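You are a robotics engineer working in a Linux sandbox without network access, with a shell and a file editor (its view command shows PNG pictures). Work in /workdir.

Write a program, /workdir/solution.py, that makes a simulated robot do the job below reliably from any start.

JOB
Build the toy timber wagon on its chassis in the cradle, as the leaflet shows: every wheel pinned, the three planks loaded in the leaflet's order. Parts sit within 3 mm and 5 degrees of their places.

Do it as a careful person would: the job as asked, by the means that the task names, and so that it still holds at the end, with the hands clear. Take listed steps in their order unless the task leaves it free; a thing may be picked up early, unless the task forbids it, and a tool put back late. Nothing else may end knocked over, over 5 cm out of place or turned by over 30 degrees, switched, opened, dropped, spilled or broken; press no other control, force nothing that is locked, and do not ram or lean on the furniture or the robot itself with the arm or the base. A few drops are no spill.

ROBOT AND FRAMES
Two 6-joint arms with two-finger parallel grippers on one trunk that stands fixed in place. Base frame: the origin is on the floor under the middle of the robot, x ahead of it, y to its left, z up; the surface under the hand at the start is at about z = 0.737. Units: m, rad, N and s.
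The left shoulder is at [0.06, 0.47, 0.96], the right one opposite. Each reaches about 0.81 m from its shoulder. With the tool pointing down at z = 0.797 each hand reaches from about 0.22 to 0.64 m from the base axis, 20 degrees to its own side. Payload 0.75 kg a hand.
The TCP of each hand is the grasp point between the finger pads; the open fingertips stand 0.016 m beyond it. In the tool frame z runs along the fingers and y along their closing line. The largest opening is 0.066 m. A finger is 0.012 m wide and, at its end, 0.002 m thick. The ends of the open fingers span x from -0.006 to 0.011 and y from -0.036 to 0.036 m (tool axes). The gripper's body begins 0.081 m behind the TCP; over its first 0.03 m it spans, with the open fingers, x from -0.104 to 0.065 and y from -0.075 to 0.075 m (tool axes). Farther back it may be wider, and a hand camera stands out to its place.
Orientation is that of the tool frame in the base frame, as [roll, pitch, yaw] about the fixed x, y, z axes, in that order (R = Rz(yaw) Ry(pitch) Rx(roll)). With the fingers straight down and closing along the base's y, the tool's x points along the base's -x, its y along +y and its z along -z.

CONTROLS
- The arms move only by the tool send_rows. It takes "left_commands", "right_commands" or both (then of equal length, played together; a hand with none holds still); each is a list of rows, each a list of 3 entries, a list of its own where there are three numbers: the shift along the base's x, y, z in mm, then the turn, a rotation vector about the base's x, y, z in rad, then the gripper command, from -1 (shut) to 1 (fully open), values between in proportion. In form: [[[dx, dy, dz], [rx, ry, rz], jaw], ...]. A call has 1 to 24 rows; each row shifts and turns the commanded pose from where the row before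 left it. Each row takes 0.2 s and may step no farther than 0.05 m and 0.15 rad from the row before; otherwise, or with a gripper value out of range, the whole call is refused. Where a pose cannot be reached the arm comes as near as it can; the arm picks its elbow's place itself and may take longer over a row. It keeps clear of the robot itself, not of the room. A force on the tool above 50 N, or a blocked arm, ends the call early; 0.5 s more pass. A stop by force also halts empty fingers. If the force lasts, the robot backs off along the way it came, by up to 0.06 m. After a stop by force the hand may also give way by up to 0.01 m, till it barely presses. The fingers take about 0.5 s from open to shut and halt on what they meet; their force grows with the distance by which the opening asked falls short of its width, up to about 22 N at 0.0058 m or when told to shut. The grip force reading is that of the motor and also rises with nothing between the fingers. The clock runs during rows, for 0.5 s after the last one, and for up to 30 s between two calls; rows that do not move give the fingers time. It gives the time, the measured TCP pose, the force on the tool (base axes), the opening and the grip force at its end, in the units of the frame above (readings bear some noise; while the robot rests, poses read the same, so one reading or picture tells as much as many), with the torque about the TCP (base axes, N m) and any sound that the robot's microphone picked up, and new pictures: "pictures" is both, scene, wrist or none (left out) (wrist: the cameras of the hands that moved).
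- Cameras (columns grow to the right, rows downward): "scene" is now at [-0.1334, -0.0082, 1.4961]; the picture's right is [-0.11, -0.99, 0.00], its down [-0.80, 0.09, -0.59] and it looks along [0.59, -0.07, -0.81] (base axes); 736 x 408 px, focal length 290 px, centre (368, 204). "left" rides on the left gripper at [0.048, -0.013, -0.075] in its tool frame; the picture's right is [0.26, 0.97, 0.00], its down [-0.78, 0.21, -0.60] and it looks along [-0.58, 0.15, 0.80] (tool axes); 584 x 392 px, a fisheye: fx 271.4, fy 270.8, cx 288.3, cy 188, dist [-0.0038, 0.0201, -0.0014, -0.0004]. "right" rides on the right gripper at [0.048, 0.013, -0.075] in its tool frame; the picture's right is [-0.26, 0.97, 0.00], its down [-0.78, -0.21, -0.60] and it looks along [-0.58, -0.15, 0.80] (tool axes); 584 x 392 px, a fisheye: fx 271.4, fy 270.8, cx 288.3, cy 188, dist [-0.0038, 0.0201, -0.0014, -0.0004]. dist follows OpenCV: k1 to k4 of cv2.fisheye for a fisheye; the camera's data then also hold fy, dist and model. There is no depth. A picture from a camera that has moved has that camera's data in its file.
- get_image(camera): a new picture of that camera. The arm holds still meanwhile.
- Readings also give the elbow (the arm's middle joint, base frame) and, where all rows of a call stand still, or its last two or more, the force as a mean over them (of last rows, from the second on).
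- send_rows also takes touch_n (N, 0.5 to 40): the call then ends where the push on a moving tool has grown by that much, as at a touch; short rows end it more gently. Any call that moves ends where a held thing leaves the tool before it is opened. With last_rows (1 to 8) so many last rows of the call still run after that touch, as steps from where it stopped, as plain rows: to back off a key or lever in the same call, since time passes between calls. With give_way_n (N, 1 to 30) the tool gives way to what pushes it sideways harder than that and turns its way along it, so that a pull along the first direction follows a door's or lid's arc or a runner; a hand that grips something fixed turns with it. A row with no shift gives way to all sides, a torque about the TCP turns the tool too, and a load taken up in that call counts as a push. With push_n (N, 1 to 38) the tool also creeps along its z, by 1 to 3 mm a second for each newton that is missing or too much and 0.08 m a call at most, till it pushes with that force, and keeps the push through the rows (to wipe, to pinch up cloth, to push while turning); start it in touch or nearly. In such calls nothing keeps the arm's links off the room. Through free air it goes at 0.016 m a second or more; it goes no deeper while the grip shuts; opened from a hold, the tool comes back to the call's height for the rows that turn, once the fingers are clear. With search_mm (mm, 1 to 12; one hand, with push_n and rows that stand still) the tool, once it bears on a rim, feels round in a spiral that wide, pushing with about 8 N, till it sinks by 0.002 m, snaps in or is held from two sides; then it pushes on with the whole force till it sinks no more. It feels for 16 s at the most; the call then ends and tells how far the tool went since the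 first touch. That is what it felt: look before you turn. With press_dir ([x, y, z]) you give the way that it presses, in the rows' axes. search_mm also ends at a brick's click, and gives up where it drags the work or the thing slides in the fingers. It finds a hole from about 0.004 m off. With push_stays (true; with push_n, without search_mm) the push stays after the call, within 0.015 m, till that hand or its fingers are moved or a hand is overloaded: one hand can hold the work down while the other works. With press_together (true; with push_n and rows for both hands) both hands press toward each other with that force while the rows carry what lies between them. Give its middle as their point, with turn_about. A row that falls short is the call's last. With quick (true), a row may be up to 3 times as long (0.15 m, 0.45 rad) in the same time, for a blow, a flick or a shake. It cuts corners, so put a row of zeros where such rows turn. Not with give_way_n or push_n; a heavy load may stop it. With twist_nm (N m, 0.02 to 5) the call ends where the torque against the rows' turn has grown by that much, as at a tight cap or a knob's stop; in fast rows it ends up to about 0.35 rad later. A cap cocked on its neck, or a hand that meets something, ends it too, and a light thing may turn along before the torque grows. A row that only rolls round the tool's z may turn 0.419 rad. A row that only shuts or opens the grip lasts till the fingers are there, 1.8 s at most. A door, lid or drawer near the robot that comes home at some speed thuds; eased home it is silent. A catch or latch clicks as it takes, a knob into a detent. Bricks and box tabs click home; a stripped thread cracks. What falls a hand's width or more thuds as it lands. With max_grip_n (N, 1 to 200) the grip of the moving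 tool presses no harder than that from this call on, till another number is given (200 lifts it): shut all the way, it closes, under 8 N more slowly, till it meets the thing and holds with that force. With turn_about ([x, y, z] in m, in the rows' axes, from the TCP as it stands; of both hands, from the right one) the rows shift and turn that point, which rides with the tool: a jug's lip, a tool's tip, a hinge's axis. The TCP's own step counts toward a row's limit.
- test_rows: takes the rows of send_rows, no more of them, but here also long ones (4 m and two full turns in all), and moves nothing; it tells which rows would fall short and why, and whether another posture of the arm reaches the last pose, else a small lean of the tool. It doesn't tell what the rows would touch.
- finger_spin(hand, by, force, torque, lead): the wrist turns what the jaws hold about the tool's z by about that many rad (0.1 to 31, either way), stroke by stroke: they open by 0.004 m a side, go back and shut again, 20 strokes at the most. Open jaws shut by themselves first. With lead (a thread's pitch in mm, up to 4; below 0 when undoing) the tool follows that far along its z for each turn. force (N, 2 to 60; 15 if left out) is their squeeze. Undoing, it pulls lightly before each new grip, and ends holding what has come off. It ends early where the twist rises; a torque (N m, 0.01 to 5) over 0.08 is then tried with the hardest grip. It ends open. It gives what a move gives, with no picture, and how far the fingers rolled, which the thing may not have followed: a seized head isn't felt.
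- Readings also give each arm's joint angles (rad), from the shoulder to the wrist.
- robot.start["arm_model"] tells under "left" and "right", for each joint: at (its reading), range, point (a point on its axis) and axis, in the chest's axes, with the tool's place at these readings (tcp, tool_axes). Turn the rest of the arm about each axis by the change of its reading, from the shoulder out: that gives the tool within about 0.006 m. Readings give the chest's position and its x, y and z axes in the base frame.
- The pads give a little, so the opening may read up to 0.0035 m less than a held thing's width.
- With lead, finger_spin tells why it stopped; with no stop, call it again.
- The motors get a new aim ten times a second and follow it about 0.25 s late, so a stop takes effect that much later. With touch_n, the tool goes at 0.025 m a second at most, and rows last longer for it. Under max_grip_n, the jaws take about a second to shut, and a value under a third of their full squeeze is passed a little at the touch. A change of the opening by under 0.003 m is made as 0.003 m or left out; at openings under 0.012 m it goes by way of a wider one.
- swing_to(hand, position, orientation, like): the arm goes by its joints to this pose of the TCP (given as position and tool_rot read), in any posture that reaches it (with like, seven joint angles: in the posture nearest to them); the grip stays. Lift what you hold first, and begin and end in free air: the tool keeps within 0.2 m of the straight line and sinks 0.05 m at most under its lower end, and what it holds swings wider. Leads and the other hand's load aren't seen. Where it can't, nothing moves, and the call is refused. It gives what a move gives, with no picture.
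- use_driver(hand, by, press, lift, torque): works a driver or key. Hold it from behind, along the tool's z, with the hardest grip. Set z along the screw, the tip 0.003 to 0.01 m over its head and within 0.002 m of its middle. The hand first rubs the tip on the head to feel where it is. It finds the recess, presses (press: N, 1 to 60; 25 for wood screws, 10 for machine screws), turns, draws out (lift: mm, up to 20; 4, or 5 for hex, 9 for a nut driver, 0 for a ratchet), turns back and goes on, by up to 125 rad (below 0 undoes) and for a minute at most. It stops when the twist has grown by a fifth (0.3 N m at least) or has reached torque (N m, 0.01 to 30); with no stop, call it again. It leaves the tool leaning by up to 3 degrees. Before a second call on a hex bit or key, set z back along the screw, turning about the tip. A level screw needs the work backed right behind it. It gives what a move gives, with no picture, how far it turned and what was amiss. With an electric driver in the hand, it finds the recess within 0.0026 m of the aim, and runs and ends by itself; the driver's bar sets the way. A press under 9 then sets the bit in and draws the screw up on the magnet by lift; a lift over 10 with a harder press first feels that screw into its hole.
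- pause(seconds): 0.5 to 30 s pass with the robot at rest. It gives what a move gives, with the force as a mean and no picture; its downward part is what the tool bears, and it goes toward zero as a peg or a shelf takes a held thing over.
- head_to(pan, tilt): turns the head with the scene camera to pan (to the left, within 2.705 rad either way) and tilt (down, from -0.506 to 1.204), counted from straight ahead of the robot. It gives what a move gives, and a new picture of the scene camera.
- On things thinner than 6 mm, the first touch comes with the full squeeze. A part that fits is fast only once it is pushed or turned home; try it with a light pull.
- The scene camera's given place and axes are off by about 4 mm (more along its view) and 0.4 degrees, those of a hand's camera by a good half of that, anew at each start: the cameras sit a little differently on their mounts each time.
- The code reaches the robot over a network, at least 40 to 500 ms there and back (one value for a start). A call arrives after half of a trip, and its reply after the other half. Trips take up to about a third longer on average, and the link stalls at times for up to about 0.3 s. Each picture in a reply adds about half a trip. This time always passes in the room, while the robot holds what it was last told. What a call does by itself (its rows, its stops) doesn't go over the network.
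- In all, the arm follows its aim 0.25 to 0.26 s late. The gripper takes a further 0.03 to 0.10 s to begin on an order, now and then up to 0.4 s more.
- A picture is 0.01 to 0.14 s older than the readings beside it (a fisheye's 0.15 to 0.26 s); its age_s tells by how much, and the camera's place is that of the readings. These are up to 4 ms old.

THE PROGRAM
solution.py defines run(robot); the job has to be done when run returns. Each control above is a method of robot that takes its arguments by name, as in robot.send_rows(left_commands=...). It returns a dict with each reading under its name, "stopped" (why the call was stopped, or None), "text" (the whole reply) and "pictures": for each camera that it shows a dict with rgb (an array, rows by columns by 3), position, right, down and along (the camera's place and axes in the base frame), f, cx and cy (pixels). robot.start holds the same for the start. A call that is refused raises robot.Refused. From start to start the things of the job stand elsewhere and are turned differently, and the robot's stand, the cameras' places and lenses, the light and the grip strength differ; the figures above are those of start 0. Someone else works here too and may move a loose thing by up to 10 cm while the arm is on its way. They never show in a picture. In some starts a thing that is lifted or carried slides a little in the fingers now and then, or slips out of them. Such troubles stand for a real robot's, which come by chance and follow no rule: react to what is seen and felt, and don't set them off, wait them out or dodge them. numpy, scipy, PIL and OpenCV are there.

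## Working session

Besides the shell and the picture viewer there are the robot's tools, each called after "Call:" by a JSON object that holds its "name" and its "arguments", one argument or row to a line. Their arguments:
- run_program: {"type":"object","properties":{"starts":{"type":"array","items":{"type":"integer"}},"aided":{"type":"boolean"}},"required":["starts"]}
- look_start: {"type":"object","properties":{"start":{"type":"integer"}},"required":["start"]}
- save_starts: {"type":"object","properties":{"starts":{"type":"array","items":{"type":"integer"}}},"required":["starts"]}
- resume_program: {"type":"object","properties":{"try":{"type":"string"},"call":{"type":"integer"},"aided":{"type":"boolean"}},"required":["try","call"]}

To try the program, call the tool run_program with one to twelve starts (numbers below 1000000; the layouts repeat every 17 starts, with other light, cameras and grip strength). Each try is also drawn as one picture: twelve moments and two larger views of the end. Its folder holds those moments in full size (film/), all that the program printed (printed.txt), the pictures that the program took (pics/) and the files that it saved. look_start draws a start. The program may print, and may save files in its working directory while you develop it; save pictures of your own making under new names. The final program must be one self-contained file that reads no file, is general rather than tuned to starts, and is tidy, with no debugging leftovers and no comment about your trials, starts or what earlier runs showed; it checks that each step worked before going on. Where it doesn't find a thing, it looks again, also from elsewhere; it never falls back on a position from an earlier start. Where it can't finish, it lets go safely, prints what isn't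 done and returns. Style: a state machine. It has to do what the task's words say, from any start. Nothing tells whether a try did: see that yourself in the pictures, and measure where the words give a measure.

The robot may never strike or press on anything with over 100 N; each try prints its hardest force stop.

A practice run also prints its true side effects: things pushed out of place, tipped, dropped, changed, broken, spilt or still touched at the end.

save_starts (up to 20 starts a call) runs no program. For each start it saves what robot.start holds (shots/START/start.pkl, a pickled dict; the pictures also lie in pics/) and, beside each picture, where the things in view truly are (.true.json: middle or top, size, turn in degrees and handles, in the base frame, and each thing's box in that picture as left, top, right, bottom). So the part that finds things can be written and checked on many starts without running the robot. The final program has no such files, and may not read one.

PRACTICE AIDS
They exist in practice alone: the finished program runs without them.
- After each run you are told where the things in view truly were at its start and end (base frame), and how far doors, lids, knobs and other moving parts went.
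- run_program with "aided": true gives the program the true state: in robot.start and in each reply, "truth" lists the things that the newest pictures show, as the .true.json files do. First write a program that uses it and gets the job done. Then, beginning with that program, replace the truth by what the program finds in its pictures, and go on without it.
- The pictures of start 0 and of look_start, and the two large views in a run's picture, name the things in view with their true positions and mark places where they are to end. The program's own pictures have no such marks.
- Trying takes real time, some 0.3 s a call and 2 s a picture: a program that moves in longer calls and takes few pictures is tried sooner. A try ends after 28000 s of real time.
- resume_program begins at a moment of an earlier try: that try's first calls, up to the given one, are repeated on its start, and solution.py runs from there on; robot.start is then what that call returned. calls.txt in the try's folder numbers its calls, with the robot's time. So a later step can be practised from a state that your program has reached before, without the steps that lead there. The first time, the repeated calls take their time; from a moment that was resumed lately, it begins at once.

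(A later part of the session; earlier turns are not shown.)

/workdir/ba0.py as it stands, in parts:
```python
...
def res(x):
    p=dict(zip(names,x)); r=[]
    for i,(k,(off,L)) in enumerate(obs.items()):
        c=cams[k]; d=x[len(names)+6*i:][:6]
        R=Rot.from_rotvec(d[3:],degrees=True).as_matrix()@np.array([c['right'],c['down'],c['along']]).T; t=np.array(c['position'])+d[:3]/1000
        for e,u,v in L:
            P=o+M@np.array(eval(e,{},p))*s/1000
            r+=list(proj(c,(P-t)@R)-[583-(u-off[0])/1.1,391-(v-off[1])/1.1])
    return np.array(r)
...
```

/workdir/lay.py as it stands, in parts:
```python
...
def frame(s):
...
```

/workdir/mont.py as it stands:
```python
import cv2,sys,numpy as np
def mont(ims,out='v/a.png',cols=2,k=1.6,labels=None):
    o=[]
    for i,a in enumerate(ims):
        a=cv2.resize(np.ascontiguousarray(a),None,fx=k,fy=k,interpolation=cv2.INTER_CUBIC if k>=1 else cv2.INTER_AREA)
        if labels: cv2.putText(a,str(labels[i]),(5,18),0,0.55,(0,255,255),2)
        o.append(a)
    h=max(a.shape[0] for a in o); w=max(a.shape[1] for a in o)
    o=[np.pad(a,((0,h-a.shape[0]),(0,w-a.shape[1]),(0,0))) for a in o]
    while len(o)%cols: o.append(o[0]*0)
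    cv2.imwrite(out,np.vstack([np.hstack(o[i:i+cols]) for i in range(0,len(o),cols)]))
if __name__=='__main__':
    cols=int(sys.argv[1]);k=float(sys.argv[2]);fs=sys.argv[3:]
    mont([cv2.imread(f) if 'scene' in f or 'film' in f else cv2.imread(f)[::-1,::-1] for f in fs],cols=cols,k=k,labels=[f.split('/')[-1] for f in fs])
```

View /workdir/v/a.png

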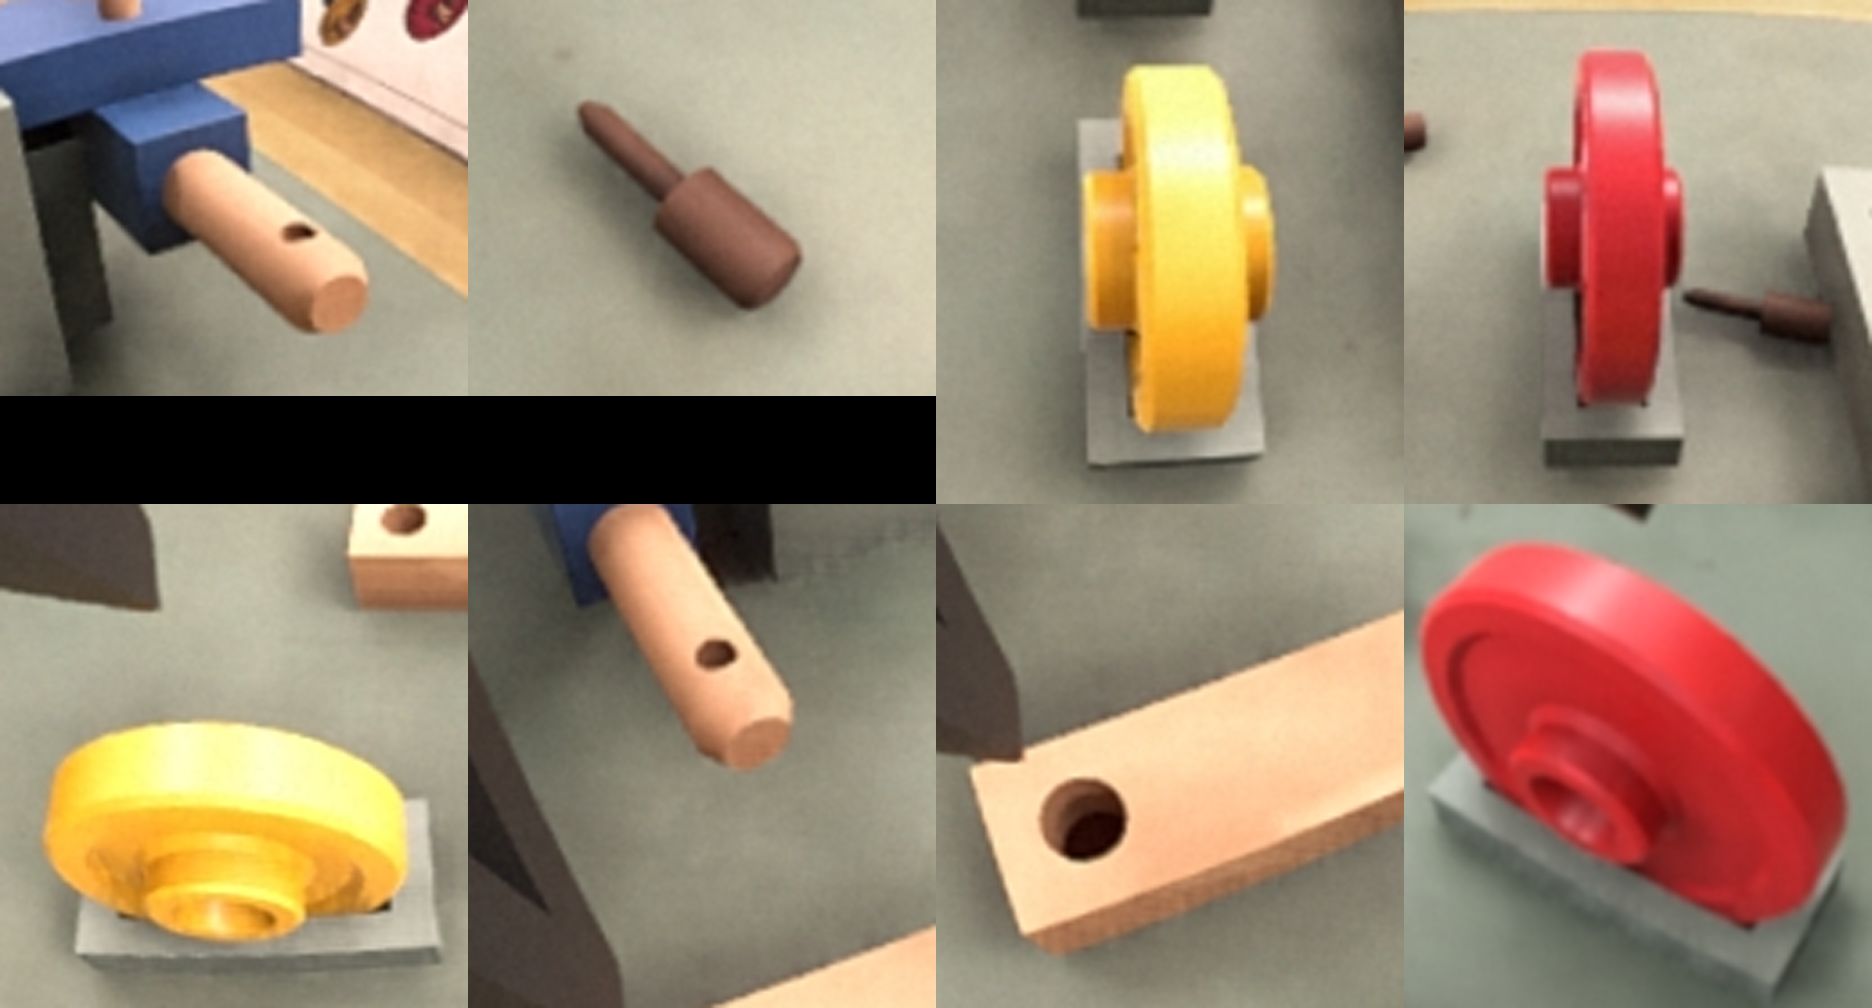

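```bash
cd /workdir; mkdir -p src; cat > src/00_head.py <<'E'
"""Builds the toy timber wagon on its chassis.

Lengths are in mm. The work frame is that of the jig board: its origin lies on the board between the
stands of the large wheels, x points to the leaflet, y to the left and z up.
"""
import itertools

import cv2
import numpy as np
from scipy.optimize import least_squares
from scipy.spatial.transform import Rotation

RNG = np.random.default_rng(0)
DEG = np.pi / 180
X, Y, Z = np.eye(3)
E
cat > src/10_geom.py <<'E'


# ---------------------------------------------------------------- geometry

def pose(p=(0, 0, 0), R=None):
    T = np.eye(4)
    T[:3, 3] = p
    if R is not None:
        T[:3, :3] = R
    return T


def rot(v):
    return cv2.Rodrigues(np.asarray(v, float))[0]


def rotvec(R):
    return Rotation.from_matrix(R[:3, :3]).as_rotvec()


def turn(axis, degrees):
    return pose(R=rot(axis * degrees * DEG))


def inv(T):
    return pose(-T[:3, 3] @ T[:3, :3], T[:3, :3].T)


def apply(T, P):
    return np.asarray(P) @ T[:3, :3].T + T[:3, 3]


def unit(v):
    return v / (np.linalg.norm(v, axis=-1, keepdims=True) + 1e-12)


def norm(v):
    return np.linalg.norm(v, axis=-1)


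def angle(a, b):
    return np.arccos(np.clip(unit(a) @ unit(b), -1, 1)) / DEG


def from_twist(d):
    return pose(d[:3], rot(d[3:]))


def to_twist(T):
    return np.r_[T[:3, 3], rotvec(T)]


def swing(a, b):
    """The least rotation that takes direction a to direction b."""
    axis = np.cross(a, b)
    if norm(axis) < 1e-9:
        axis = np.cross(a, (0.6, 0.8, 0.1))
    return rot(unit(axis) * angle(a, b) * DEG)


def about(point, R):
    return pose(point - R @ point, R)


def blend(A, B, share):
    R = rot(rotvec(B[:3, :3] @ A[:3, :3].T) * share) @ A[:3, :3]
    return pose(A[:3, 3] + (B[:3, 3] - A[:3, 3]) * share, R)


def along(a, b, step):
    """Evenly spread points on a segment, with its direction at each."""
    n = int(np.clip(norm(b - a) / step + 0.5, 1, 60))
    return a + np.outer((np.arange(n) + 0.5) / n, b - a), np.tile(unit(b - a), (n, 1))


class Block:
    """A convex solid with six faces. Its corners are numbered by the bits of their x, y and z side."""
    FACES = np.array([(0, 1, 3, 2), (4, 6, 7, 5), (0, 4, 5, 1), (2, 3, 7, 6), (0, 2, 6, 4), (1, 5, 7, 3)])
    EDGES = [(i, i | bit) for i in range(8) for bit in (1, 2, 4) if not i & bit]

    def __init__(self, paint, corners):
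        self.paint, self.corners = paint, np.asarray(corners, float)
        self.centre = self.corners.mean(0)
        self.radius = norm(self.corners - self.centre).max()
        quads = self.corners[self.FACES]
        normals = unit(np.cross(quads[:, 2] - quads[:, 0], quads[:, 3] - quads[:, 1]))
        self.normals = normals * np.sign((normals * (quads.mean(1) - self.centre)).sum(1))[:, None]
        self.offsets = (self.normals * quads.mean(1)).sum(1)

    def hit(self, eye, rays):
        slope = rays @ self.normals.T
        t = (self.offsets - self.normals @ eye) / np.where(slope == 0, 1e-12, slope)
        enter = np.where(slope < 0, t, -np.inf)
        near, far = enter.max(1), np.where(slope >= 0, t, np.inf).min(1)
        return np.where((near < far) & (near > 0), near, np.inf), self.normals[enter.argmax(1)]

    def outline(self, eye, step):
        return [along(self.corners[i], self.corners[j], step) for i, j in self.EDGES]

    def distance(self, P):
        d = P @ self.normals.T - self.offsets
        return norm(np.maximum(np.maximum(d[..., ::2], d[..., 1::2]), 0)) + np.minimum(d.max(-1), 0)


class Cone:
    """A cone frustum from point a with radius ra to point b with radius rb."""

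    def __init__(self, paint, a, b, ra, rb):
        self.paint, self.a, self.b, self.ra, self.rb = paint, np.asarray(a, float), np.asarray(b, float), ra, rb
        self.length, self.axis = norm(self.b - self.a), unit(self.b - self.a)
        self.taper = (rb - ra) / self.length
        self.centre, self.radius = (self.a + self.b) / 2, np.hypot(self.length / 2, max(ra, rb))

    def hit(self, eye, rays):
        h, dh = (eye - self.a) @ self.axis, rays @ self.axis + 1e-12
        side, dside = eye - self.a - h * self.axis, rays - np.outer(dh, self.axis)
        r, dr = self.ra + self.taper * h, self.taper * dh
        qa, qb = (dside ** 2).sum(1) - dr ** 2 + 1e-12, dside @ side - r * dr
        root = qb ** 2 - qa * (side @ side - r ** 2)
        t = (-qb - np.sqrt(np.maximum(root, 0))) / qa
        normal = unit(unit(side + t[:, None] * dside) - self.taper * self.axis)
        t = np.where((root > 0) & (t > 0) & (abs(h + t * dh - self.length / 2) <= self.length / 2), t, np.inf)
        if not 0 < h < self.length:
            level, rim, way = (0, self.ra, -1) if h <= 0 else (self.length, self.rb, 1)
            cap = (level - h) / dh
            on = (cap > 0) & (norm(side + cap[:, None] * dside) < rim)
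            t[on], normal[on] = cap[on], way * self.axis
        return t, normal

    def outline(self, eye, step):
        h = (eye - self.a) @ self.axis
        side = eye - self.a - h * self.axis + 1e-6 * np.cross(self.axis, (0.6, 0.8, 0.1))
        u = unit(side)
        v = np.cross(self.axis, u)
        lines = []
        for middle, r in ((self.a, self.ra), (self.b, self.rb))[int(self.length < 0.3):]:
            n = int(np.clip(2 * np.pi * r / step, 8, 90))
            c, s = np.cos(np.arange(n) * 2 * np.pi / n)[:, None], np.sin(np.arange(n) * 2 * np.pi / n)[:, None]
            lines.append((middle + r * (c * u + s * v), c * v - s * u))
        c = (self.ra + self.taper * h) / norm(side)
        if abs(c) < 1 and self.length > 0.5 * step:
            for s in (np.sqrt(1 - c * c), -np.sqrt(1 - c * c)):
                lines.append(along(self.a + self.ra * (c * u + s * v), self.b + self.rb * (c * u + s * v), step))
        return lines

    def distance(self, P):
        h = (P - self.a) @ self.axis
        out = norm(P - self.a - h[..., None] * self.axis) - self.ra - self.taper * np.clip(h, 0, self.length)
        over = abs(h - self.length / 2) - self.length / 2
        return np.hypot(np.maximum(out, 0), np.maximum(over, 0)) + np.minimum(np.maximum(out, over), 0)


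def box(paint, xs, ys, zs, scale=1.0):
    return [Block(paint, np.array(list(itertools.product(xs, ys, zs))) * scale)]


def lathe(paint, origin, axis, profile, scale=1.0):
    """Turned solids from a profile of (place along the axis, radius) pairs."""
    return [Cone(paint, (origin + axis * h0) * scale, (origin + axis * h1) * scale, r0 * scale, r1 * scale)
            for (h0, r0), (h1, r1) in zip(profile, profile[1:]) if h1 > h0]


def hole(origin, axis, radius, scale):
    return lathe("hole", origin, axis, [(-0.1, radius), (0.05, radius)], scale)


class Body:
    def __init__(self, name, solids, place=None):
        self.name, self.solids, self.pose = name, solids, place

    def moved(self, place):
        return Body(self.name, self.solids, place)
E
cat > src/30_vision.py <<'E'


# ---------------------------------------------------------------- fitting models to pictures

class View:
    """A picture, its lens and the pose of its camera in the work frame."""

    def __init__(self, picture):
        self.rgb = np.asarray(picture["rgb"], np.float32)
        self.focal = np.array([picture["f"], picture.get("fy", picture["f"])])
        self.middle = np.array([picture["cx"], picture["cy"]]) - 0.5
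        self.dist = picture["dist"] if picture.get("model") == "fisheye" else None
        axes = np.array([picture["right"], picture["down"], picture["along"]]).T
        self.told = pose(np.array(picture["position"]) * 1000, Rotation.from_matrix(axes).as_matrix())
        self.pose = self.told
        self.hand = []
        r, g, b = np.moveaxis(np.log(self.rgb + 14), 2, 0)
        self.tint = np.dstack([0.3 * r + 0.5 * g + 0.2 * b, r - g, b - g])
        self.blurs = {}

    def soft(self, sigma):
        if sigma not in self.blurs:
            self.blurs[sigma] = cv2.GaussianBlur(self.tint, (0, 0), sigma)
        return self.blurs[sigma]

    def bend(self, t):
        k, s = self.dist, t * t
        return 1 + s * (k[0] + s * (k[1] + s * (k[2] + s * k[3])))

    def pixels(self, points):
        P = (points - self.pose[:3, 3]) @ self.pose[:3, :3]
        if self.dist is None:
            return self.middle + self.focal * P[..., :2] / np.maximum(P[..., 2:], 1e-3)
        r = norm(P[..., :2]) + 1e-9
        t = np.minimum(np.arctan2(r, P[..., 2]), 1.7)
        return self.middle + self.focal * P[..., :2] * (t * self.bend(t) / r)[..., None]

    def rays(self, pixels):
        xy = (pixels - self.middle) / self.focal
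        r = norm(xy)[..., None] + 1e-9
        t = np.arctan(r) if self.dist is None else r / self.bend(r / self.bend(r / self.bend(r)))
        return np.concatenate([xy / r * np.sin(t), np.cos(t)], -1) @ self.pose[:3, :3].T

    def on_level(self, pixels, z):
        rays = self.rays(pixels)
        return self.pose[:3, 3] + rays * ((z - self.pose[2, 3]) / np.minimum(rays[..., 2], -1e-3))[..., None]

    def shows(self, pixels, margin=4):
        size = np.array(self.rgb.shape[1::-1])
        inside = ((pixels > margin) & (pixels < size - 1 - margin)).all(-1)
        return inside if self.dist is None else inside & (norm(pixels - self.middle) < LENS_CIRCLE - margin)


def sample(image, pixels):
    grid = np.asarray(pixels, np.float32)
    if grid.ndim == 2:
        return sample(image, grid[None])[0]
    return cv2.remap(image, grid, None, cv2.INTER_LINEAR, borderMode=cv2.BORDER_REPLICATE)


def cast(eye, rays, bodies):
    """What each ray meets first: its distance, paint, surface normal and the number of the body."""
    depth, normal = np.full(len(rays), np.inf), np.zeros((len(rays), 3))
    paint, owner = np.full(len(rays), PAINT["room"]), np.full(len(rays), -1)
    for number, body in enumerate(bodies):
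        start, local = apply(inv(body.pose), eye), rays @ body.pose[:3, :3]
        for solid in body.solids:
            to = solid.centre - start
            graze = to @ to - solid.radius ** 2
            near = np.flatnonzero(local @ to > (np.sqrt(graze) if graze > 0 else -np.inf))
            if len(near):
                t, n = solid.hit(start, local[near])
                first = t < depth[near]
                i = near[first]
                depth[i], normal[i] = t[first], n[first] @ body.pose[:3, :3].T
                paint[i], owner[i] = PAINT[solid.paint], number
    return depth, paint, normal, owner


class Edges:
    """Points on the edges of some bodies that a view should show, with the step in colour at each."""

    def __init__(self, view, bodies, others, spacing=4.0):
        eye, self.view = view.pose[:3, 3], view
        points, tangents, source = [], [], []
        for number, body in enumerate(bodies):
            start = apply(inv(body.pose), eye)
            for piece, solid in enumerate(body.solids):
                step = spacing * max(norm(solid.centre - start), solid.radius) / view.focal[0]
                P, D = map(np.concatenate, zip(*solid.outline(start, step)))
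                points.append(apply(body.pose, P))
                tangents.append(D @ body.pose[:3, :3].T)
                source.append(np.tile((number, piece), (len(P), 1)))
        P, D, source = map(np.concatenate, (points, tangents, source))
        keep = view.shows(view.pixels(P))
        P, D, source = P[keep], D[keep], source[keep]
        uv, far = view.pixels(P), norm(P - eye)
        across = unit(view.pixels(P + 0.05 * D) - uv)[:, ::-1] * (1, -1)
        rays = view.rays((uv + np.array([-0.6, 0.6, -2.5, 2.5])[:, None, None] * across).reshape(-1, 2))
        found = cast(eye, np.vstack([rays, unit(P - eye)]), list(bodies) + list(others) + view.hand)
        depth, paint, normal, owner = (a.reshape(5, len(P), *a.shape[1:]) for a in found)
        crease = paint[0] == paint[1]
        step = TINTS[paint[1]] - TINTS[paint[0]]
        step[:, 0] += 0.5 * (np.maximum(normal[1, :, 2], 0) - np.maximum(normal[0, :, 2], 0))
        mine = ((owner[:2] >= 0) & (owner[:2] < len(bodies))).any(0)
        keep = mine & (depth[4] > far - 1.5) & (paint[:4] != PAINT["robot"]).all(0)
        keep &= ~crease | ((abs(step[:, 0]) > 0.2) & ((normal[0] * normal[1]).sum(1) < 0.5))
        keep &= (paint[:2] != PAINT["room"]).all(0) & ((paint[0] == paint[2]) | (paint[1] == paint[3]))
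        step *= TINT_WEIGHT
        trust = np.clip(norm(step) / 0.35, 0.3, 1) * np.where(crease, 0.7, 1)
        self.points, self.across, self.source, self.trust = P[keep], across[keep], source[keep], trust[keep]
        self.probe = (unit(step) * TINT_WEIGHT / np.clip(norm(step), 0.2, 0.7)[:, None])[keep]

    def slopes(self, frame):
        """How the points move in the picture under a small twist of the frame that carries them."""
        uv = self.view.pixels(self.points)
        axes, arm = frame[:3, :3].T, self.points - frame[:3, 3]
        moves = [(a, 1e-2) for a in axes] + [(np.cross(a, arm), 1e-4) for a in axes]
        return uv, np.stack([(self.view.pixels(self.points + m * e) - uv) / e for m, e in moves], -1)

    def agreement(self, uv, width, pick=slice(None)):
        """How well the expected steps show at these sets of pixels, from 0 to 1."""
        image, reach = self.view.soft(max(0.5 * width, 0.7)), width * self.across[pick]
        step = ((sample(image, uv + reach) - sample(image, uv - reach)) * self.probe[pick]).sum(-1)
        return np.clip(step, -0.3, 0.8) @ self.trust[pick] / (0.8 * self.trust[pick].sum())

    def match(self, uv, reach):
        """The distance across each edge to the step in the picture that fits it, and a weight for it."""
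        t = np.arange(-reach - 2, reach + 2.01, 0.5)
        line = uv[:, None] + t[:, None] * self.across[:, None]
        beside = self.across[:, None, ::-1] * (1, -1)
        rgb, tint = (sum(sample(im, line + k * beside) for k in (-1, 0, 1)) / 3
                     for im in (self.view.rgb, self.view.tint))
        slope = norm(rgb[:, 4:] + rgb[:, 3:-1] - rgb[:, 1:-3] - rgb[:, :-4])
        fit = ((tint[:, 6:] - tint[:, :-6]) * self.probe[:, None]).sum(-1)
        before, here, after, t = slope[:, :-2], slope[:, 1:-1], slope[:, 2:], t[3:-3]
        merit = np.clip(fit, 0, 0.8) * (here >= before) * (here > after) * (here > 9)
        i, j = np.arange(len(uv)), (merit * np.exp(-0.7 * (t / reach) ** 2)).argmax(1)
        bow = np.minimum(before[i, j] - 2 * here[i, j] + after[i, j], -1e-6)
        offset = t[j] + np.clip(0.25 * (before[i, j] - after[i, j]) / bow, -0.25, 0.25)
        return offset, self.trust * np.clip((merit[i, j] - 0.08) / 0.2, 0, 1)


class Fit:
    """Moves a group of bodies rigidly until their edges lie on those in the views.

    The spread says how far the group may be off (mm and degrees) along and about the axes of the frame.
    The result is the motion, the share of the edges that were found, and the covariance of the twist.
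    """

    def __init__(self, views, bodies, others, frame, spread, spacing=4.0):
        self.views, self.bodies, self.others, self.frame, self.spacing = views, bodies, others, frame, spacing
        self.spread = np.asarray(spread, float) * (1, 1, 1, DEG, DEG, DEG)
        self.twist, self.found, self.count, self.cov = np.zeros(6), 0.0, 0, np.diag(self.spread ** 2)
        self.score, self.rms = 0.0, np.inf

    @property
    def motion(self):
        return self.frame @ from_twist(self.twist) @ inv(self.frame)

    def edges(self, spacing):
        motion = self.motion
        sets = [Edges(v, [b.moved(motion @ b.pose) for b in self.bodies], self.others, spacing) for v in self.views]
        pivot = pose(apply(self.frame, self.twist[:3]), self.frame[:3, :3])
        return [(e, *e.slopes(pivot)) for e in sets if len(e.points) > 5]

    def advance(self, d):
        self.twist = np.r_[self.twist[:3] + d[:3], rotvec(rot(d[3:]) @ rot(self.twist[3:]))]

    def search(self, tries=500):
        """Finds the rough place by drawing twists, ever closer around the best ones."""
        sets, mean, cov = self.edges(1.5 * self.spacing), np.zeros(6), np.diag(self.spread ** 2)
        if not sets:
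            return self
        picks = [RNG.permutation(len(uv))[:260] for _, uv, _ in sets]
        for _ in range(10):
            blur = np.sqrt(np.median(np.einsum("nij,jk,nik->n", sets[0][2], cov, sets[0][2])))
            width = min((1.5, 2.5, 4.0, 7.0), key=lambda w: abs(np.log(w / (0.45 * blur + 0.1))))
            d = RNG.multivariate_normal(mean, cov, tries)
            d[0] = mean
            score = np.mean([e.agreement(uv[i] + np.moveaxis(J[i] @ d.T, 2, 0), width, i)
                             for (e, uv, J), i in zip(sets, picks)], 0)
            best = d[np.argsort(0.004 * (((d + self.twist) / self.spread) ** 2).sum(1) - score)[:tries // 25]]
            mean = best[:len(best) // 2].mean(0)
            cov = 0.85 * (best - mean).T @ (best - mean) / len(best) + 0.15 * cov
            if blur < 2:
                break
        self.advance(mean)
        return self

    def refine(self, reaches=(5, 2.5)):
        """Least squares on the distances between the model's edges and the picture's."""
        for reach in reaches:
            sets, d = self.edges(self.spacing), np.zeros(6)
            if not sets:
                self.found = self.count = 0
                return self
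            A = np.vstack([np.einsum("ni,nij->nj", e.across, J) for e, _, J in sets])
            for band in (reach, 0.6 * reach):
                offset, weight = map(np.concatenate, zip(*[e.match(uv + J @ d, reach) for e, uv, J in sets]))
                offset += A @ d
                for _ in range(5):
                    w = weight / (1 + ((offset - A @ d) / (0.6 * band)) ** 2) ** 2
                    H = (A.T * w) @ A + np.diag(self.spread ** -2)
                    d = np.linalg.solve(H, (A.T * w) @ offset - self.twist / self.spread ** 2)
            good = (abs(offset - A @ d) < 1.2) * weight
            self.count, self.found = good.sum(), good.sum() / sum(e.trust.sum() for e, _, _ in sets)
            self.rms = np.sqrt(good @ (offset - A @ d) ** 2 / (good.sum() + 1e-9))
            self.score = np.mean([e.agreement(uv + J @ d, 1.5) for e, uv, J in sets])
            self.cov = np.linalg.inv(H)
            self.advance(d)
        return self
E
cat > dev.py <<'E'
import glob, pickle, json, time, sys
def load(g,upto='99'):
    for f in sorted(glob.glob('/workdir/src/*.py')):
        if f.split('/')[-1][:2]<=upto: exec(compile(open(f).read(),f,'exec'),g)
load(globals())
from mont import mont
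np.set_printoptions(precision=2,suppress=True,linewidth=200)
def overlay(view,bodies,others=(),k=2,spacing=3,crop=None,flip=True):
    im=cv2.resize(view.rgb[...,::-1].astype(np.uint8),None,fx=k,fy=k,interpolation=cv2.INTER_CUBIC)
    if bodies:
      e=Edges(view,bodies,others,spacing)
      if len(e.points):
        uv=view.pixels(e.points); off,w=e.match(uv,2.5)
        for p,o,ww in zip(uv,off,w):
            c=(0,255,0) if ww>0.1 and abs(o)<1.2 else (255,0,255)
            cv2.circle(im,tuple(int(round(x*16)) for x in (p+0.5)*k-0.5),14,c,-1,cv2.LINE_AA,4)
    if crop is not None:
        (u,v),r=crop; u=int(np.clip(u,r,view.rgb.shape[1]-r)); v=int(np.clip(v,r,view.rgb.shape[0]-r))
        im=im[int((v-r)*k):int((v+r)*k),int((u-r)*k):int((u+r)*k)]
    return im[::-1,::-1] if view.dist is not None and flip else im
E
cat > src/20_model.py <<'E'
LENS_CIRCLE = 290
COLOURS = {"room": (120, 110, 100), "robot": (40, 38, 38), "board": (125, 145, 130), "fixture": (145, 162, 155),
           "bench": (205, 170, 110), "paper": (225, 220, 215), "blue": (80, 115, 200), "wood": (235, 190, 145),
           "hole": (45, 35, 30), "yellow": (240, 190, 40), "red": (205, 45, 50), "pin": (110, 72, 62),
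           "stake": (235, 228, 210), "dark": (125, 88, 70), "pale": (240, 215, 160), "reddish": (210, 120, 75)}
PAINT = {name: number for number, name in enumerate(COLOURS)}
TINTS = np.log(np.array(list(COLOURS.values())) + 14.0) @ np.array([(0.3, 1, 0), (0.5, -1, -1), (0.2, 0, 1)])
TINT_WEIGHT = np.array([0.45, 1, 1])
E
cat > dims.py <<'E'
from dev import *
D0=dict(dx0=-72,dx1=133,dy=22,dz=66,dzb=52,x0=-37,x1=100,wy=12,wz=78,wr=4,wc=2.5,wr2=2.6,hy=80,hr=2.9,z0=32,z1=40,ar=6.5,ae=89,ac=4,ar2=4.4,bx=-102.5,by=8,bz=63,bzb=53,bhx=-93,bhr=3.3,
 aw=10,ay=40,az=52,az0=20.5,az1=28.5,cx0=-10,cx1=72,cy=33,cyi=22.5,cz=62,X0=-185,X1=155,Y=430,
 Rs=30,Rl=38,wt=7,hubr=12,hubl=14,sy=13,sz=12,ssx=33,slx=39,pbx0=-133,pbx1=38,pby=-275,pbw=11,pbz=24,phr=2.9,sby=-340,sbw=11,sbz=22,sx0=-115,sr=5,stop=73,
 pL=95,pW=22,pz0=8,pz1=20,bL=40,bW=11,bH=20,bh=29,br=6,pinr=5.5,pinh=17,pinl=20,pins=2.4,pint=4,pinr2=1)
def model(d,s):
    g=type('D',(),d); ch=[];jig=[]
    ch+=box('blue',(g.dx0,g.dx1),(-g.dy,g.dy),(g.dzb,g.dz),s)+box('blue',(g.bx,g.dx0),(-g.by,g.by),(g.bzb,g.bz),s)+hole((g.bhx,0,g.bz),Z,g.bhr,s)
    for x,z,zb in ((g.x0,g.z0,g.az0),(g.x1,g.z1,g.az1)):
        ch+=box('blue',(x-g.aw,x+g.aw),(-g.ay,g.ay),(zb,g.az),s)
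        for k in (1,-1):
            ch+=lathe('wood',(x,0,z),k*Y,[(g.ay,g.ar),(g.ae-g.ac,g.ar),(g.ae,g.ar2)],s)+hole((x,k*g.hy,z+g.ar),Z,g.hr,s)
            ch+=lathe('wood',(x,k*g.wy,0),Z,[(g.dz,g.wr),(g.wz-g.wc,g.wr),(g.wz,g.wr2)],s)
    jig+=box('board',(g.X0,g.X1),(-g.Y,g.Y),(-12,0),s)
    for k in (1,-1):
        jig+=box('fixture',(g.cx0,g.cx1),(k*g.cyi,k*g.cy),(0,g.cz),s)
        for x,l in ((-100,g.ssx),(0,g.slx)): jig+=box('fixture',(x-l,x+l),(k*205-g.sy,k*205+g.sy),(0,g.sz),s)
    jig+=box('fixture',(g.pbx0,g.pbx1),(g.pby-g.pbw,g.pby+g.pbw),(0,g.pbz),s)+box('fixture',(g.pbx0,g.pbx1),(g.sby-g.sbw,g.sby+g.sbw),(0,g.sbz),s)
    parts=[]
    for i in range(4):
        jig+=hole((g.sx0+45*i,g.pby,g.pbz),Z,g.phr,s)
        parts+=lathe('stake',(g.sx0+45*i,g.sby,0),Z,[(g.sbz,g.sr),(g.stop-1.5,g.sr),(g.stop,g.sr-1.5)],s)
    for k in (1,-1):
        for x,r,p in ((-100,g.Rs,'yellow'),(0,g.Rl,'red')):
            parts+=lathe(p,(x,k*205,r),Y,[(-g.hubl,g.hubr),(-g.wt,g.hubr),(-g.wt,r-1.5),(-g.wt+1.5,r),(g.wt-1.5,r),(g.wt,r-1.5),(g.wt,g.hubr),(g.hubl,g.hubr)],s)
    parts+=box('dark',(-50-g.pL,-50+g.pL),(290-g.pW,290+g.pW),(g.pz0,g.pz1),s)+box('pale',(-50-g.pL,-50+g.pL),(368.5-g.pW,368.5+g.pW),(g.pz0,g.pz1),s)+box('reddish',(107-g.pW,107+g.pW),(270-g.pL,270+g.pL),(g.pz0,g.pz1),s)
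    bol=box('wood',(-g.bL,g.bL),(-g.bW,g.bW),(0,g.bH),s)+hole((g.bh,0,g.bH),Z,g.br,s)+hole((-g.bh,0,g.bH),Z,g.br,s)
    pin=lathe('pin',(0,0,g.pinr),X,[(-g.pinl,g.pinr2),(-g.pinl+g.pint,g.pins),(0,g.pins),(0,g.pinr),(g.pinh-1,g.pinr),(g.pinh,g.pinr-1)],s)
    return dict(chassis=ch,jig=jig,parts=parts,bolster=bol,pin=pin)
def bench(s): return [Body('bench',box('bench',(-215,620),(-560,900),(-50,-12.01),s),np.eye(4)),Body('leaf',box('paper',(0,2),(-185,185),(0,270),s),pose((190*s,0,-12*s))@turn(Y,30))]
def fingers(view,hand,gap):
    k=1 if hand=='right' else -1
    ax=Rotation.from_matrix(np.array([[-0.26*k,0.97,0],[-0.78,-0.21*k,-0.6],[-0.58,-0.15*k,0.8]]).T).as_matrix()
    T=view.pose@inv(pose((48,13*k,-75),ax)); so=[]
    for sg in (1,-1):
        so.append(Block('robot',[(sx*w,sg*(gap/2+t*iy),z) for sx in (-1,1) for iy in (0,1) for z,w,t in ((-70,22,45),(17,7,3))]))
    return [Body('hand',so,T)]
E
cat > t1.py <<'E'
from dims import *
L=pickle.load(open('data/tour14.pkl','rb')); s=0.976
B=pose((480.5,-44,745))@turn(Z,-3.3)
m=model(D0,s); bodies=[Body(k,m[k],np.eye(4)) for k in ('chassis','jig','parts')]
ims=[];out=[]
for e in L:
    for h,p in e['rep'].get('pictures',{}).items():
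        if h=='scene' or e['tag']=='jaw': continue
        v=View(p); v.pose=inv(B)@v.told; t=time.time()
        tool=inv(B)@pose(np.array(e['rep'][h+'_position'])*1000,Rotation.from_euler('xyz',e['rep'][h+'_tool_rot']).as_matrix())
        for sp in ((6,6,6,3,3,5),(4,4,4,1.5,1.5,1.5)):
            v.hand=fingers(v,h,66)
            f=Fit([v],bodies,bench(s),tool@pose((0,0,-75)),sp,5).search().refine()
            v.pose=inv(f.motion)@v.pose
        v.hand=fingers(v,h,66)
        d=to_twist(inv(tool)@v.pose@inv(v.told)@B@tool); d[3:]/=DEG
        print(len(ims),h,d,'found %.2f n %d rms %.2f sc %.2f t %.2f'%(f.found,f.count,f.rms,f.score,time.time()-t))
        ims.append(overlay(v,bodies,bench(s),k=1.6)); out.append((p,h,v.pose,f.found))
mont([ims[i] for i in (3,6,9,16)],k=1)
pickle.dump(out,open('data/fit14.pkl','wb'))
E
python3 t1.py
```

```text
0 right [-3.72 -0.72 -1.32  3.73 -2.35 -7.1 ] found 0.63 n 412 rms 0.54 sc 0.49 t 0.25
1 left [-0.1   4.14 -0.15  1.29  3.58 -2.17] found 0.64 n 419 rms 0.53 sc 0.44 t 0.23
2 right [ 2.08 -2.57  9.49  4.78 -0.84 -5.42] found 0.66 n 536 rms 0.55 sc 0.53 t 0.25
3 right [-4.    2.16 -4.57  2.69 -3.3  -7.08] found 0.68 n 594 rms 0.56 sc 0.55 t 0.26
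4 right [ 3.38 -2.23  1.65  3.78 -2.3  -6.36] found 0.67 n 332 rms 0.52 sc 0.54 t 0.21
5 right [ 0.22 -2.74 -1.17  1.89  3.85 -6.57] found 0.69 n 546 rms 0.44 sc 0.52 t 0.23
6 right [ 1.29  0.44  1.1   0.61  3.14 -9.35] found 0.68 n 478 rms 0.50 sc 0.57 t 0.23
7 right [ 0.28 -1.59  2.91  0.39  3.58 -8.53] found 0.71 n 449 rms 0.49 sc 0.52 t 0.23
8 right [-2.32  3.57 -3.09  1.76 -3.11 -9.18] found 0.57 n 404 rms 0.53 sc 0.50 t 0.26
9 right [-2.47 -0.21 -1.59  3.25 -1.8  -8.96] found 0.66 n 333 rms 0.44 sc 0.54 t 0.23
10 right [ 1.58  1.95  2.22 -0.16  3.31 -9.07] found 0.76 n 585 rms 0.45 sc 0.60 t 0.25
11 right [-2.35 -1.04 -2.42  3.63 -1.04 -8.75] found 0.55 n 209 rms 0.38 sc 0.44 t 0.20
12 right [-1.9  -1.3   0.98  1.58  2.43 -9.01] found 0.70 n 215 rms 0.51 sc 0.53 t 0.23
13 right [-1.62 -2.75 -1.6   3.15  2.   -8.78] found 0.64 n 390 rms 0.56 sc 0.55 t 0.25
14 right [-6.58  6.93 -6.52  1.68 -2.08 -8.59] found 0.93 n 121 rms 0.36 sc 0.55 t 0.11
15 left [-0.86  1.17  0.26  2.73  2.38 -4.21] found 0.76 n 366 rms 0.37 sc 0.48 t 0.18
16 left [-1.87  2.77 -0.13  3.13  2.77 -3.19] found 0.87 n 367 rms 0.41 sc 0.64 t 0.17
17 left [-1.59  2.97 -3.79  1.29 -3.19 -4.69] found 0.74 n 598 rms 0.50 sc 0.60 t 0.27
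18 left [ 2.65  0.88 -2.74  3.13 -2.5  -2.58] found 0.67 n 470 rms 0.52 sc 0.52 t 0.24
19 left [ 0.24  4.43 -0.38  3.25  1.24 -4.68] found 0.66 n 245 rms 0.53 sc 0.57 t 0.22
```

View /workdir/v/a.png

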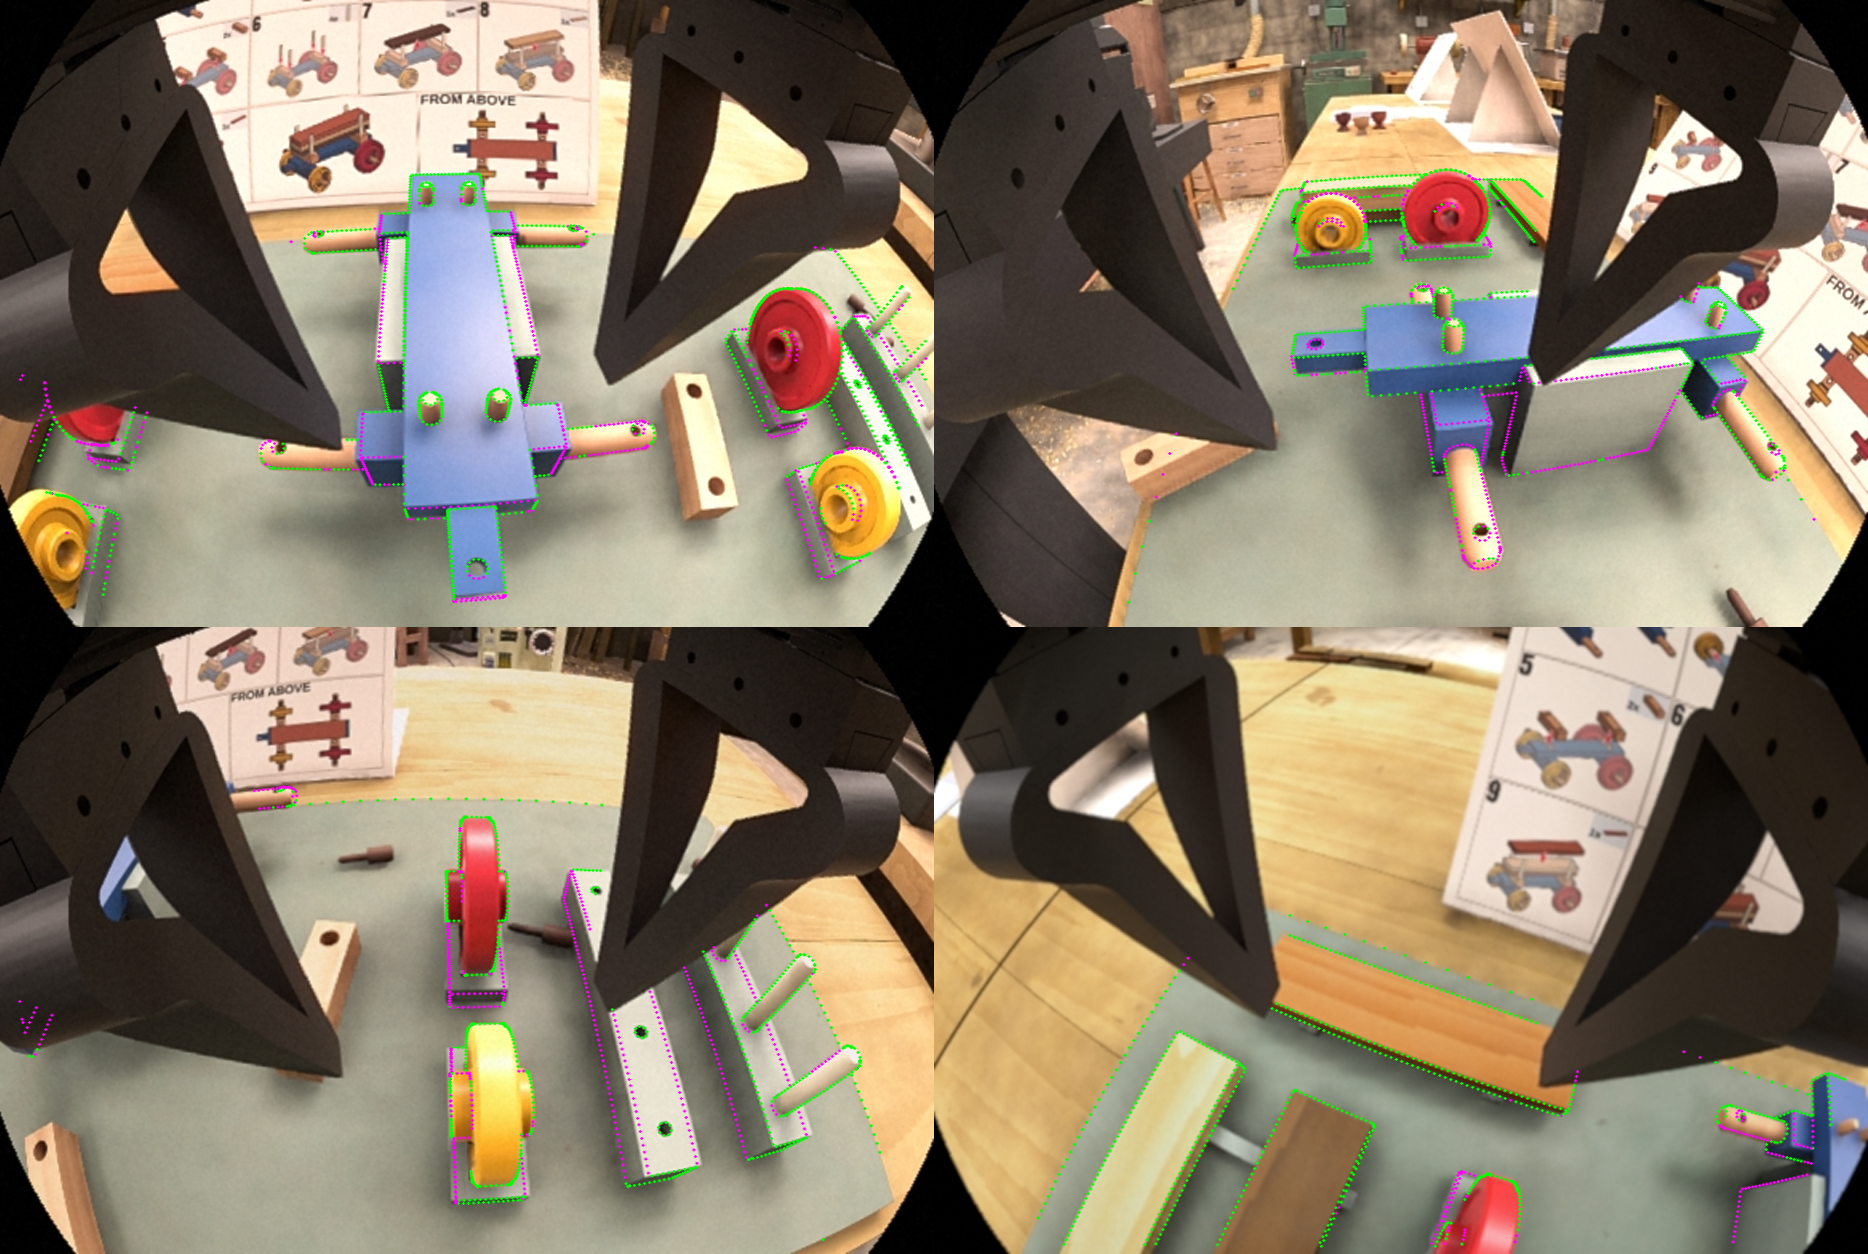

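```bash
cd /workdir; cat > ba1.py <<'E'
from dims import *
import os
s=0.976
V=[]
for p,h,T,f in pickle.load(open('data/fit14.pkl','rb')):
    v=View(p); v.pose=T; v.h=h; V.append(v)
V.pop(14)
d=dict(D0,b0x=-38,b0y=-128.5,b0a=-7.7,b1x=-162,b1y=-9,b1a=-146.7,px=73,py=-139.5,pa=-80.7,cxo=0,cyo=0,cao=0)
def build(d):
    m=model(d,s); P=lambda x,y,a:pose((x*s,y*s,0))@turn(Z,a)
    return [Body('chassis',m['chassis'],P(0,d['cyo'],d['cao']))]+[Body(k,m[k],np.eye(4)) for k in ('jig','parts')]+[Body('b',m['bolster'],P(d['b0x'],d['b0y'],d['b0a'])),Body('b',m['bolster'],P(d['b1x'],d['b1y'],d['b1a'])),Body('p',m['pin'],P(d['px'],d['py'],d['pa']))]
def carry(e,b0,b1):
    out=e.points.copy()
    for (i,j),idx in e.groups:
        s0,s1=b0[i].solids[j],b1[i].solids[j]
        if np.array_equal(s0.centre,s1.centre) and s0.radius==s1.radius and getattr(s0,'taper',0)==getattr(s1,'taper',0) and np.array_equal(b0[i].pose,b1[i].pose): continue
        P=apply(inv(b0[i].pose),e.points[idx])
        if isinstance(s0,Block): Q=s1.corners[0]+(P-s0.corners[0])/(s0.corners[7]-s0.corners[0])*(s1.corners[7]-s1.corners[0])
        else:
            h=(P-s0.a)@s0.axis; r=unit(P-s0.a-h[:,None]*s0.axis); f=(h/s0.length)[:,None]
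            Q=s1.a+f*(s1.b-s1.a)+r*(s1.ra+f*(s1.rb-s1.ra))
        out[idx]=apply(b1[i].pose,Q)
    return out
names=list(d); n=len(names)
for it,reach in enumerate((7,7,5,5,4,3,3,2,2,2)):
    b0=build(d); bs=[build(dict(d,**{k:d[k]+0.01})) for k in names]
    N=n+6*len(V)+6; H=np.eye(N)*1e-3; H[:n,:n]+=np.eye(n)*0.5; g=np.zeros(N); tot=[]
    H[-6:,-6:]+=np.eye(6)*(1e9 if it<6 else 0)
    for i,v in enumerate(V):
        v.hand=fingers(v,v.h,66); e=Edges(v,b0,bench(s),2.5)
        e.groups=[(k,np.flatnonzero((e.source==k).all(1))) for k in np.unique(e.source,axis=0)]
        uv,J=e.slopes(v.pose); off,w=e.match(uv,reach)
        A=np.zeros((len(uv),N)); A[:,n+6*i:n+6*i+6]=np.einsum('ni,nij->nj',e.across,J)
        c=N-6+3*(v.h=='left'); A[:,c:c+2]=e.across; A[:,c+2]=((uv-v.middle)*e.across).sum(1)/271
        for k,b in enumerate(bs): A[:,k]=((v.pixels(carry(e,b0,b))-uv)*e.across).sum(1)/0.01
        w=w/(1+(off/(0.5*reach))**2)**2*(1 if v.h=='right' else 0.5); H+=(A.T*w)@A; g+=(A.T*w)@off; tot.append(np.sqrt(w@off**2/w.sum()))
    x=np.linalg.solve(H,g)
    for k,a in zip(names,x): d[k]+=a
    for i,v in enumerate(V):
        v.pose=v.pose@inv(from_twist(x[n+6*i:n+6*i+6])); c=N-6+3*(v.h=='left'); v.middle=v.middle+x[c:c+2]; v.focal=v.focal+x[c+2]
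    print(it,np.mean(tot),x[-6:])
sd=np.sqrt(np.diag(np.linalg.inv(H)))
print(' '.join('%s=%.2f(%.2f)'%(k,d[k],q) for k,q in zip(names,sd)))
pickle.dump((d,[(v.told,v.pose,v.h) for v in V]),open('data/dims.pkl','wb'))
mont([overlay(V[i],build(d),bench(s),k=1.6) for i in (5,12,13,16)],k=1)
E
python3 ba1.py
```

```text
0 0.9936762473167756 [ 0. -0.  0. -0. -0.  0.]
1 0.6497627758743953 [ 0. -0.  0. -0. -0. -0.]
2 0.49825307685832804 [ 0. -0.  0. -0. -0. -0.]
3 0.48617783774349393 [ 0. -0.  0. -0. -0. -0.]
4 0.41928948532074495 [ 0. -0.  0. -0. -0. -0.]
5 0.35584476988834307 [-0. -0.  0. -0. -0. -0.]
6 0.3509453961032435 [-0.05 -0.19  0.12 -1.33  0.03 -0.16]
7 0.28995625071377484 [-0.11  0.05  0.05 -0.06  0.06 -0.03]
8 0.2875912472330707 [-0.06  0.03  0.02  0.03  0.04 -0.  ]
9 0.28721597751355393 [-0.01  0.03  0.    0.03  0.01 -0.01]
dx0=-71.96(0.09) dx1=131.53(0.15) dy=22.01(0.04) dz=65.46(0.08) dzb=51.92(0.12) x0=-37.97(0.05) x1=98.10(0.09) wy=12.04(0.04) wz=77.61(0.13) wr=3.94(0.03) wc=4.27(0.22) wr2=2.80(0.07) hy=78.05(0.09) hr=2.39(0.06) z0=31.47(0.09) z1=39.49(0.10) ar=7.00(0.02) ae=89.00(0.11) ac=3.77(0.16) ar2=4.79(0.12) bx=-101.96(0.09) by=7.89(0.05) bz=63.45(0.12) bzb=53.89(0.15) bhx=-93.01(0.16) bhr=2.99(0.10) aw=10.88(0.04) ay=41.87(0.04) az=51.22(0.09) az0=20.77(0.18) az1=29.00(0.16) cx0=-9.90(0.10) cx1=69.99(0.12) cy=33.96(0.05) cyi=22.52(0.05) cz=61.56(0.09) X0=-184.99(0.16) X1=154.64(0.15) Y=429.91(0.24) Rs=29.97(0.03) Rl=37.72(0.03) wt=6.99(0.04) hubr=11.87(0.09) hubl=14.18(0.05) sy=15.02(0.06) sz=11.60(0.12) ssx=32.98(0.09) slx=36.57(0.08) pbx0=-132.81(0.15) pbx1=38.26(0.25) pby=-275.11(0.11) pbw=13.05(0.08) pbz=23.87(0.14) phr=2.65(0.09) sby=-340.07(0.15) sbw=13.08(0.10) sbz=24.03(0.17) sx0=-114.75(0.10) sr=5.01(0.06) stop=72.97(0.21) pL=94.96(0.11) pW=22.03(0.05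) pz0=8.64(0.16) pz1=19.75(0.13) bL=39.95(0.05) bW=10.98(0.03) bH=19.87(0.08) bh=28.52(0.06) br=5.07(0.04) pinr=5.42(0.05) pinh=16.46(0.16) pinl=19.77(0.23) pins=2.46(0.06) pint=2.47(0.32) pinr2=1.25(0.19) b0x=-38.55(0.06) b0y=-128.04(0.05) b0a=-7.74(0.06) b1x=-161.55(0.12) b1y=-9.17(0.11) b1a=-146.65(0.13) px=73.24(0.09) py=-139.97(0.13) pa=-80.59(0.23) cxo=0.00(1.41) cyo=0.04(0.04) cao=-0.01(0.02)
```

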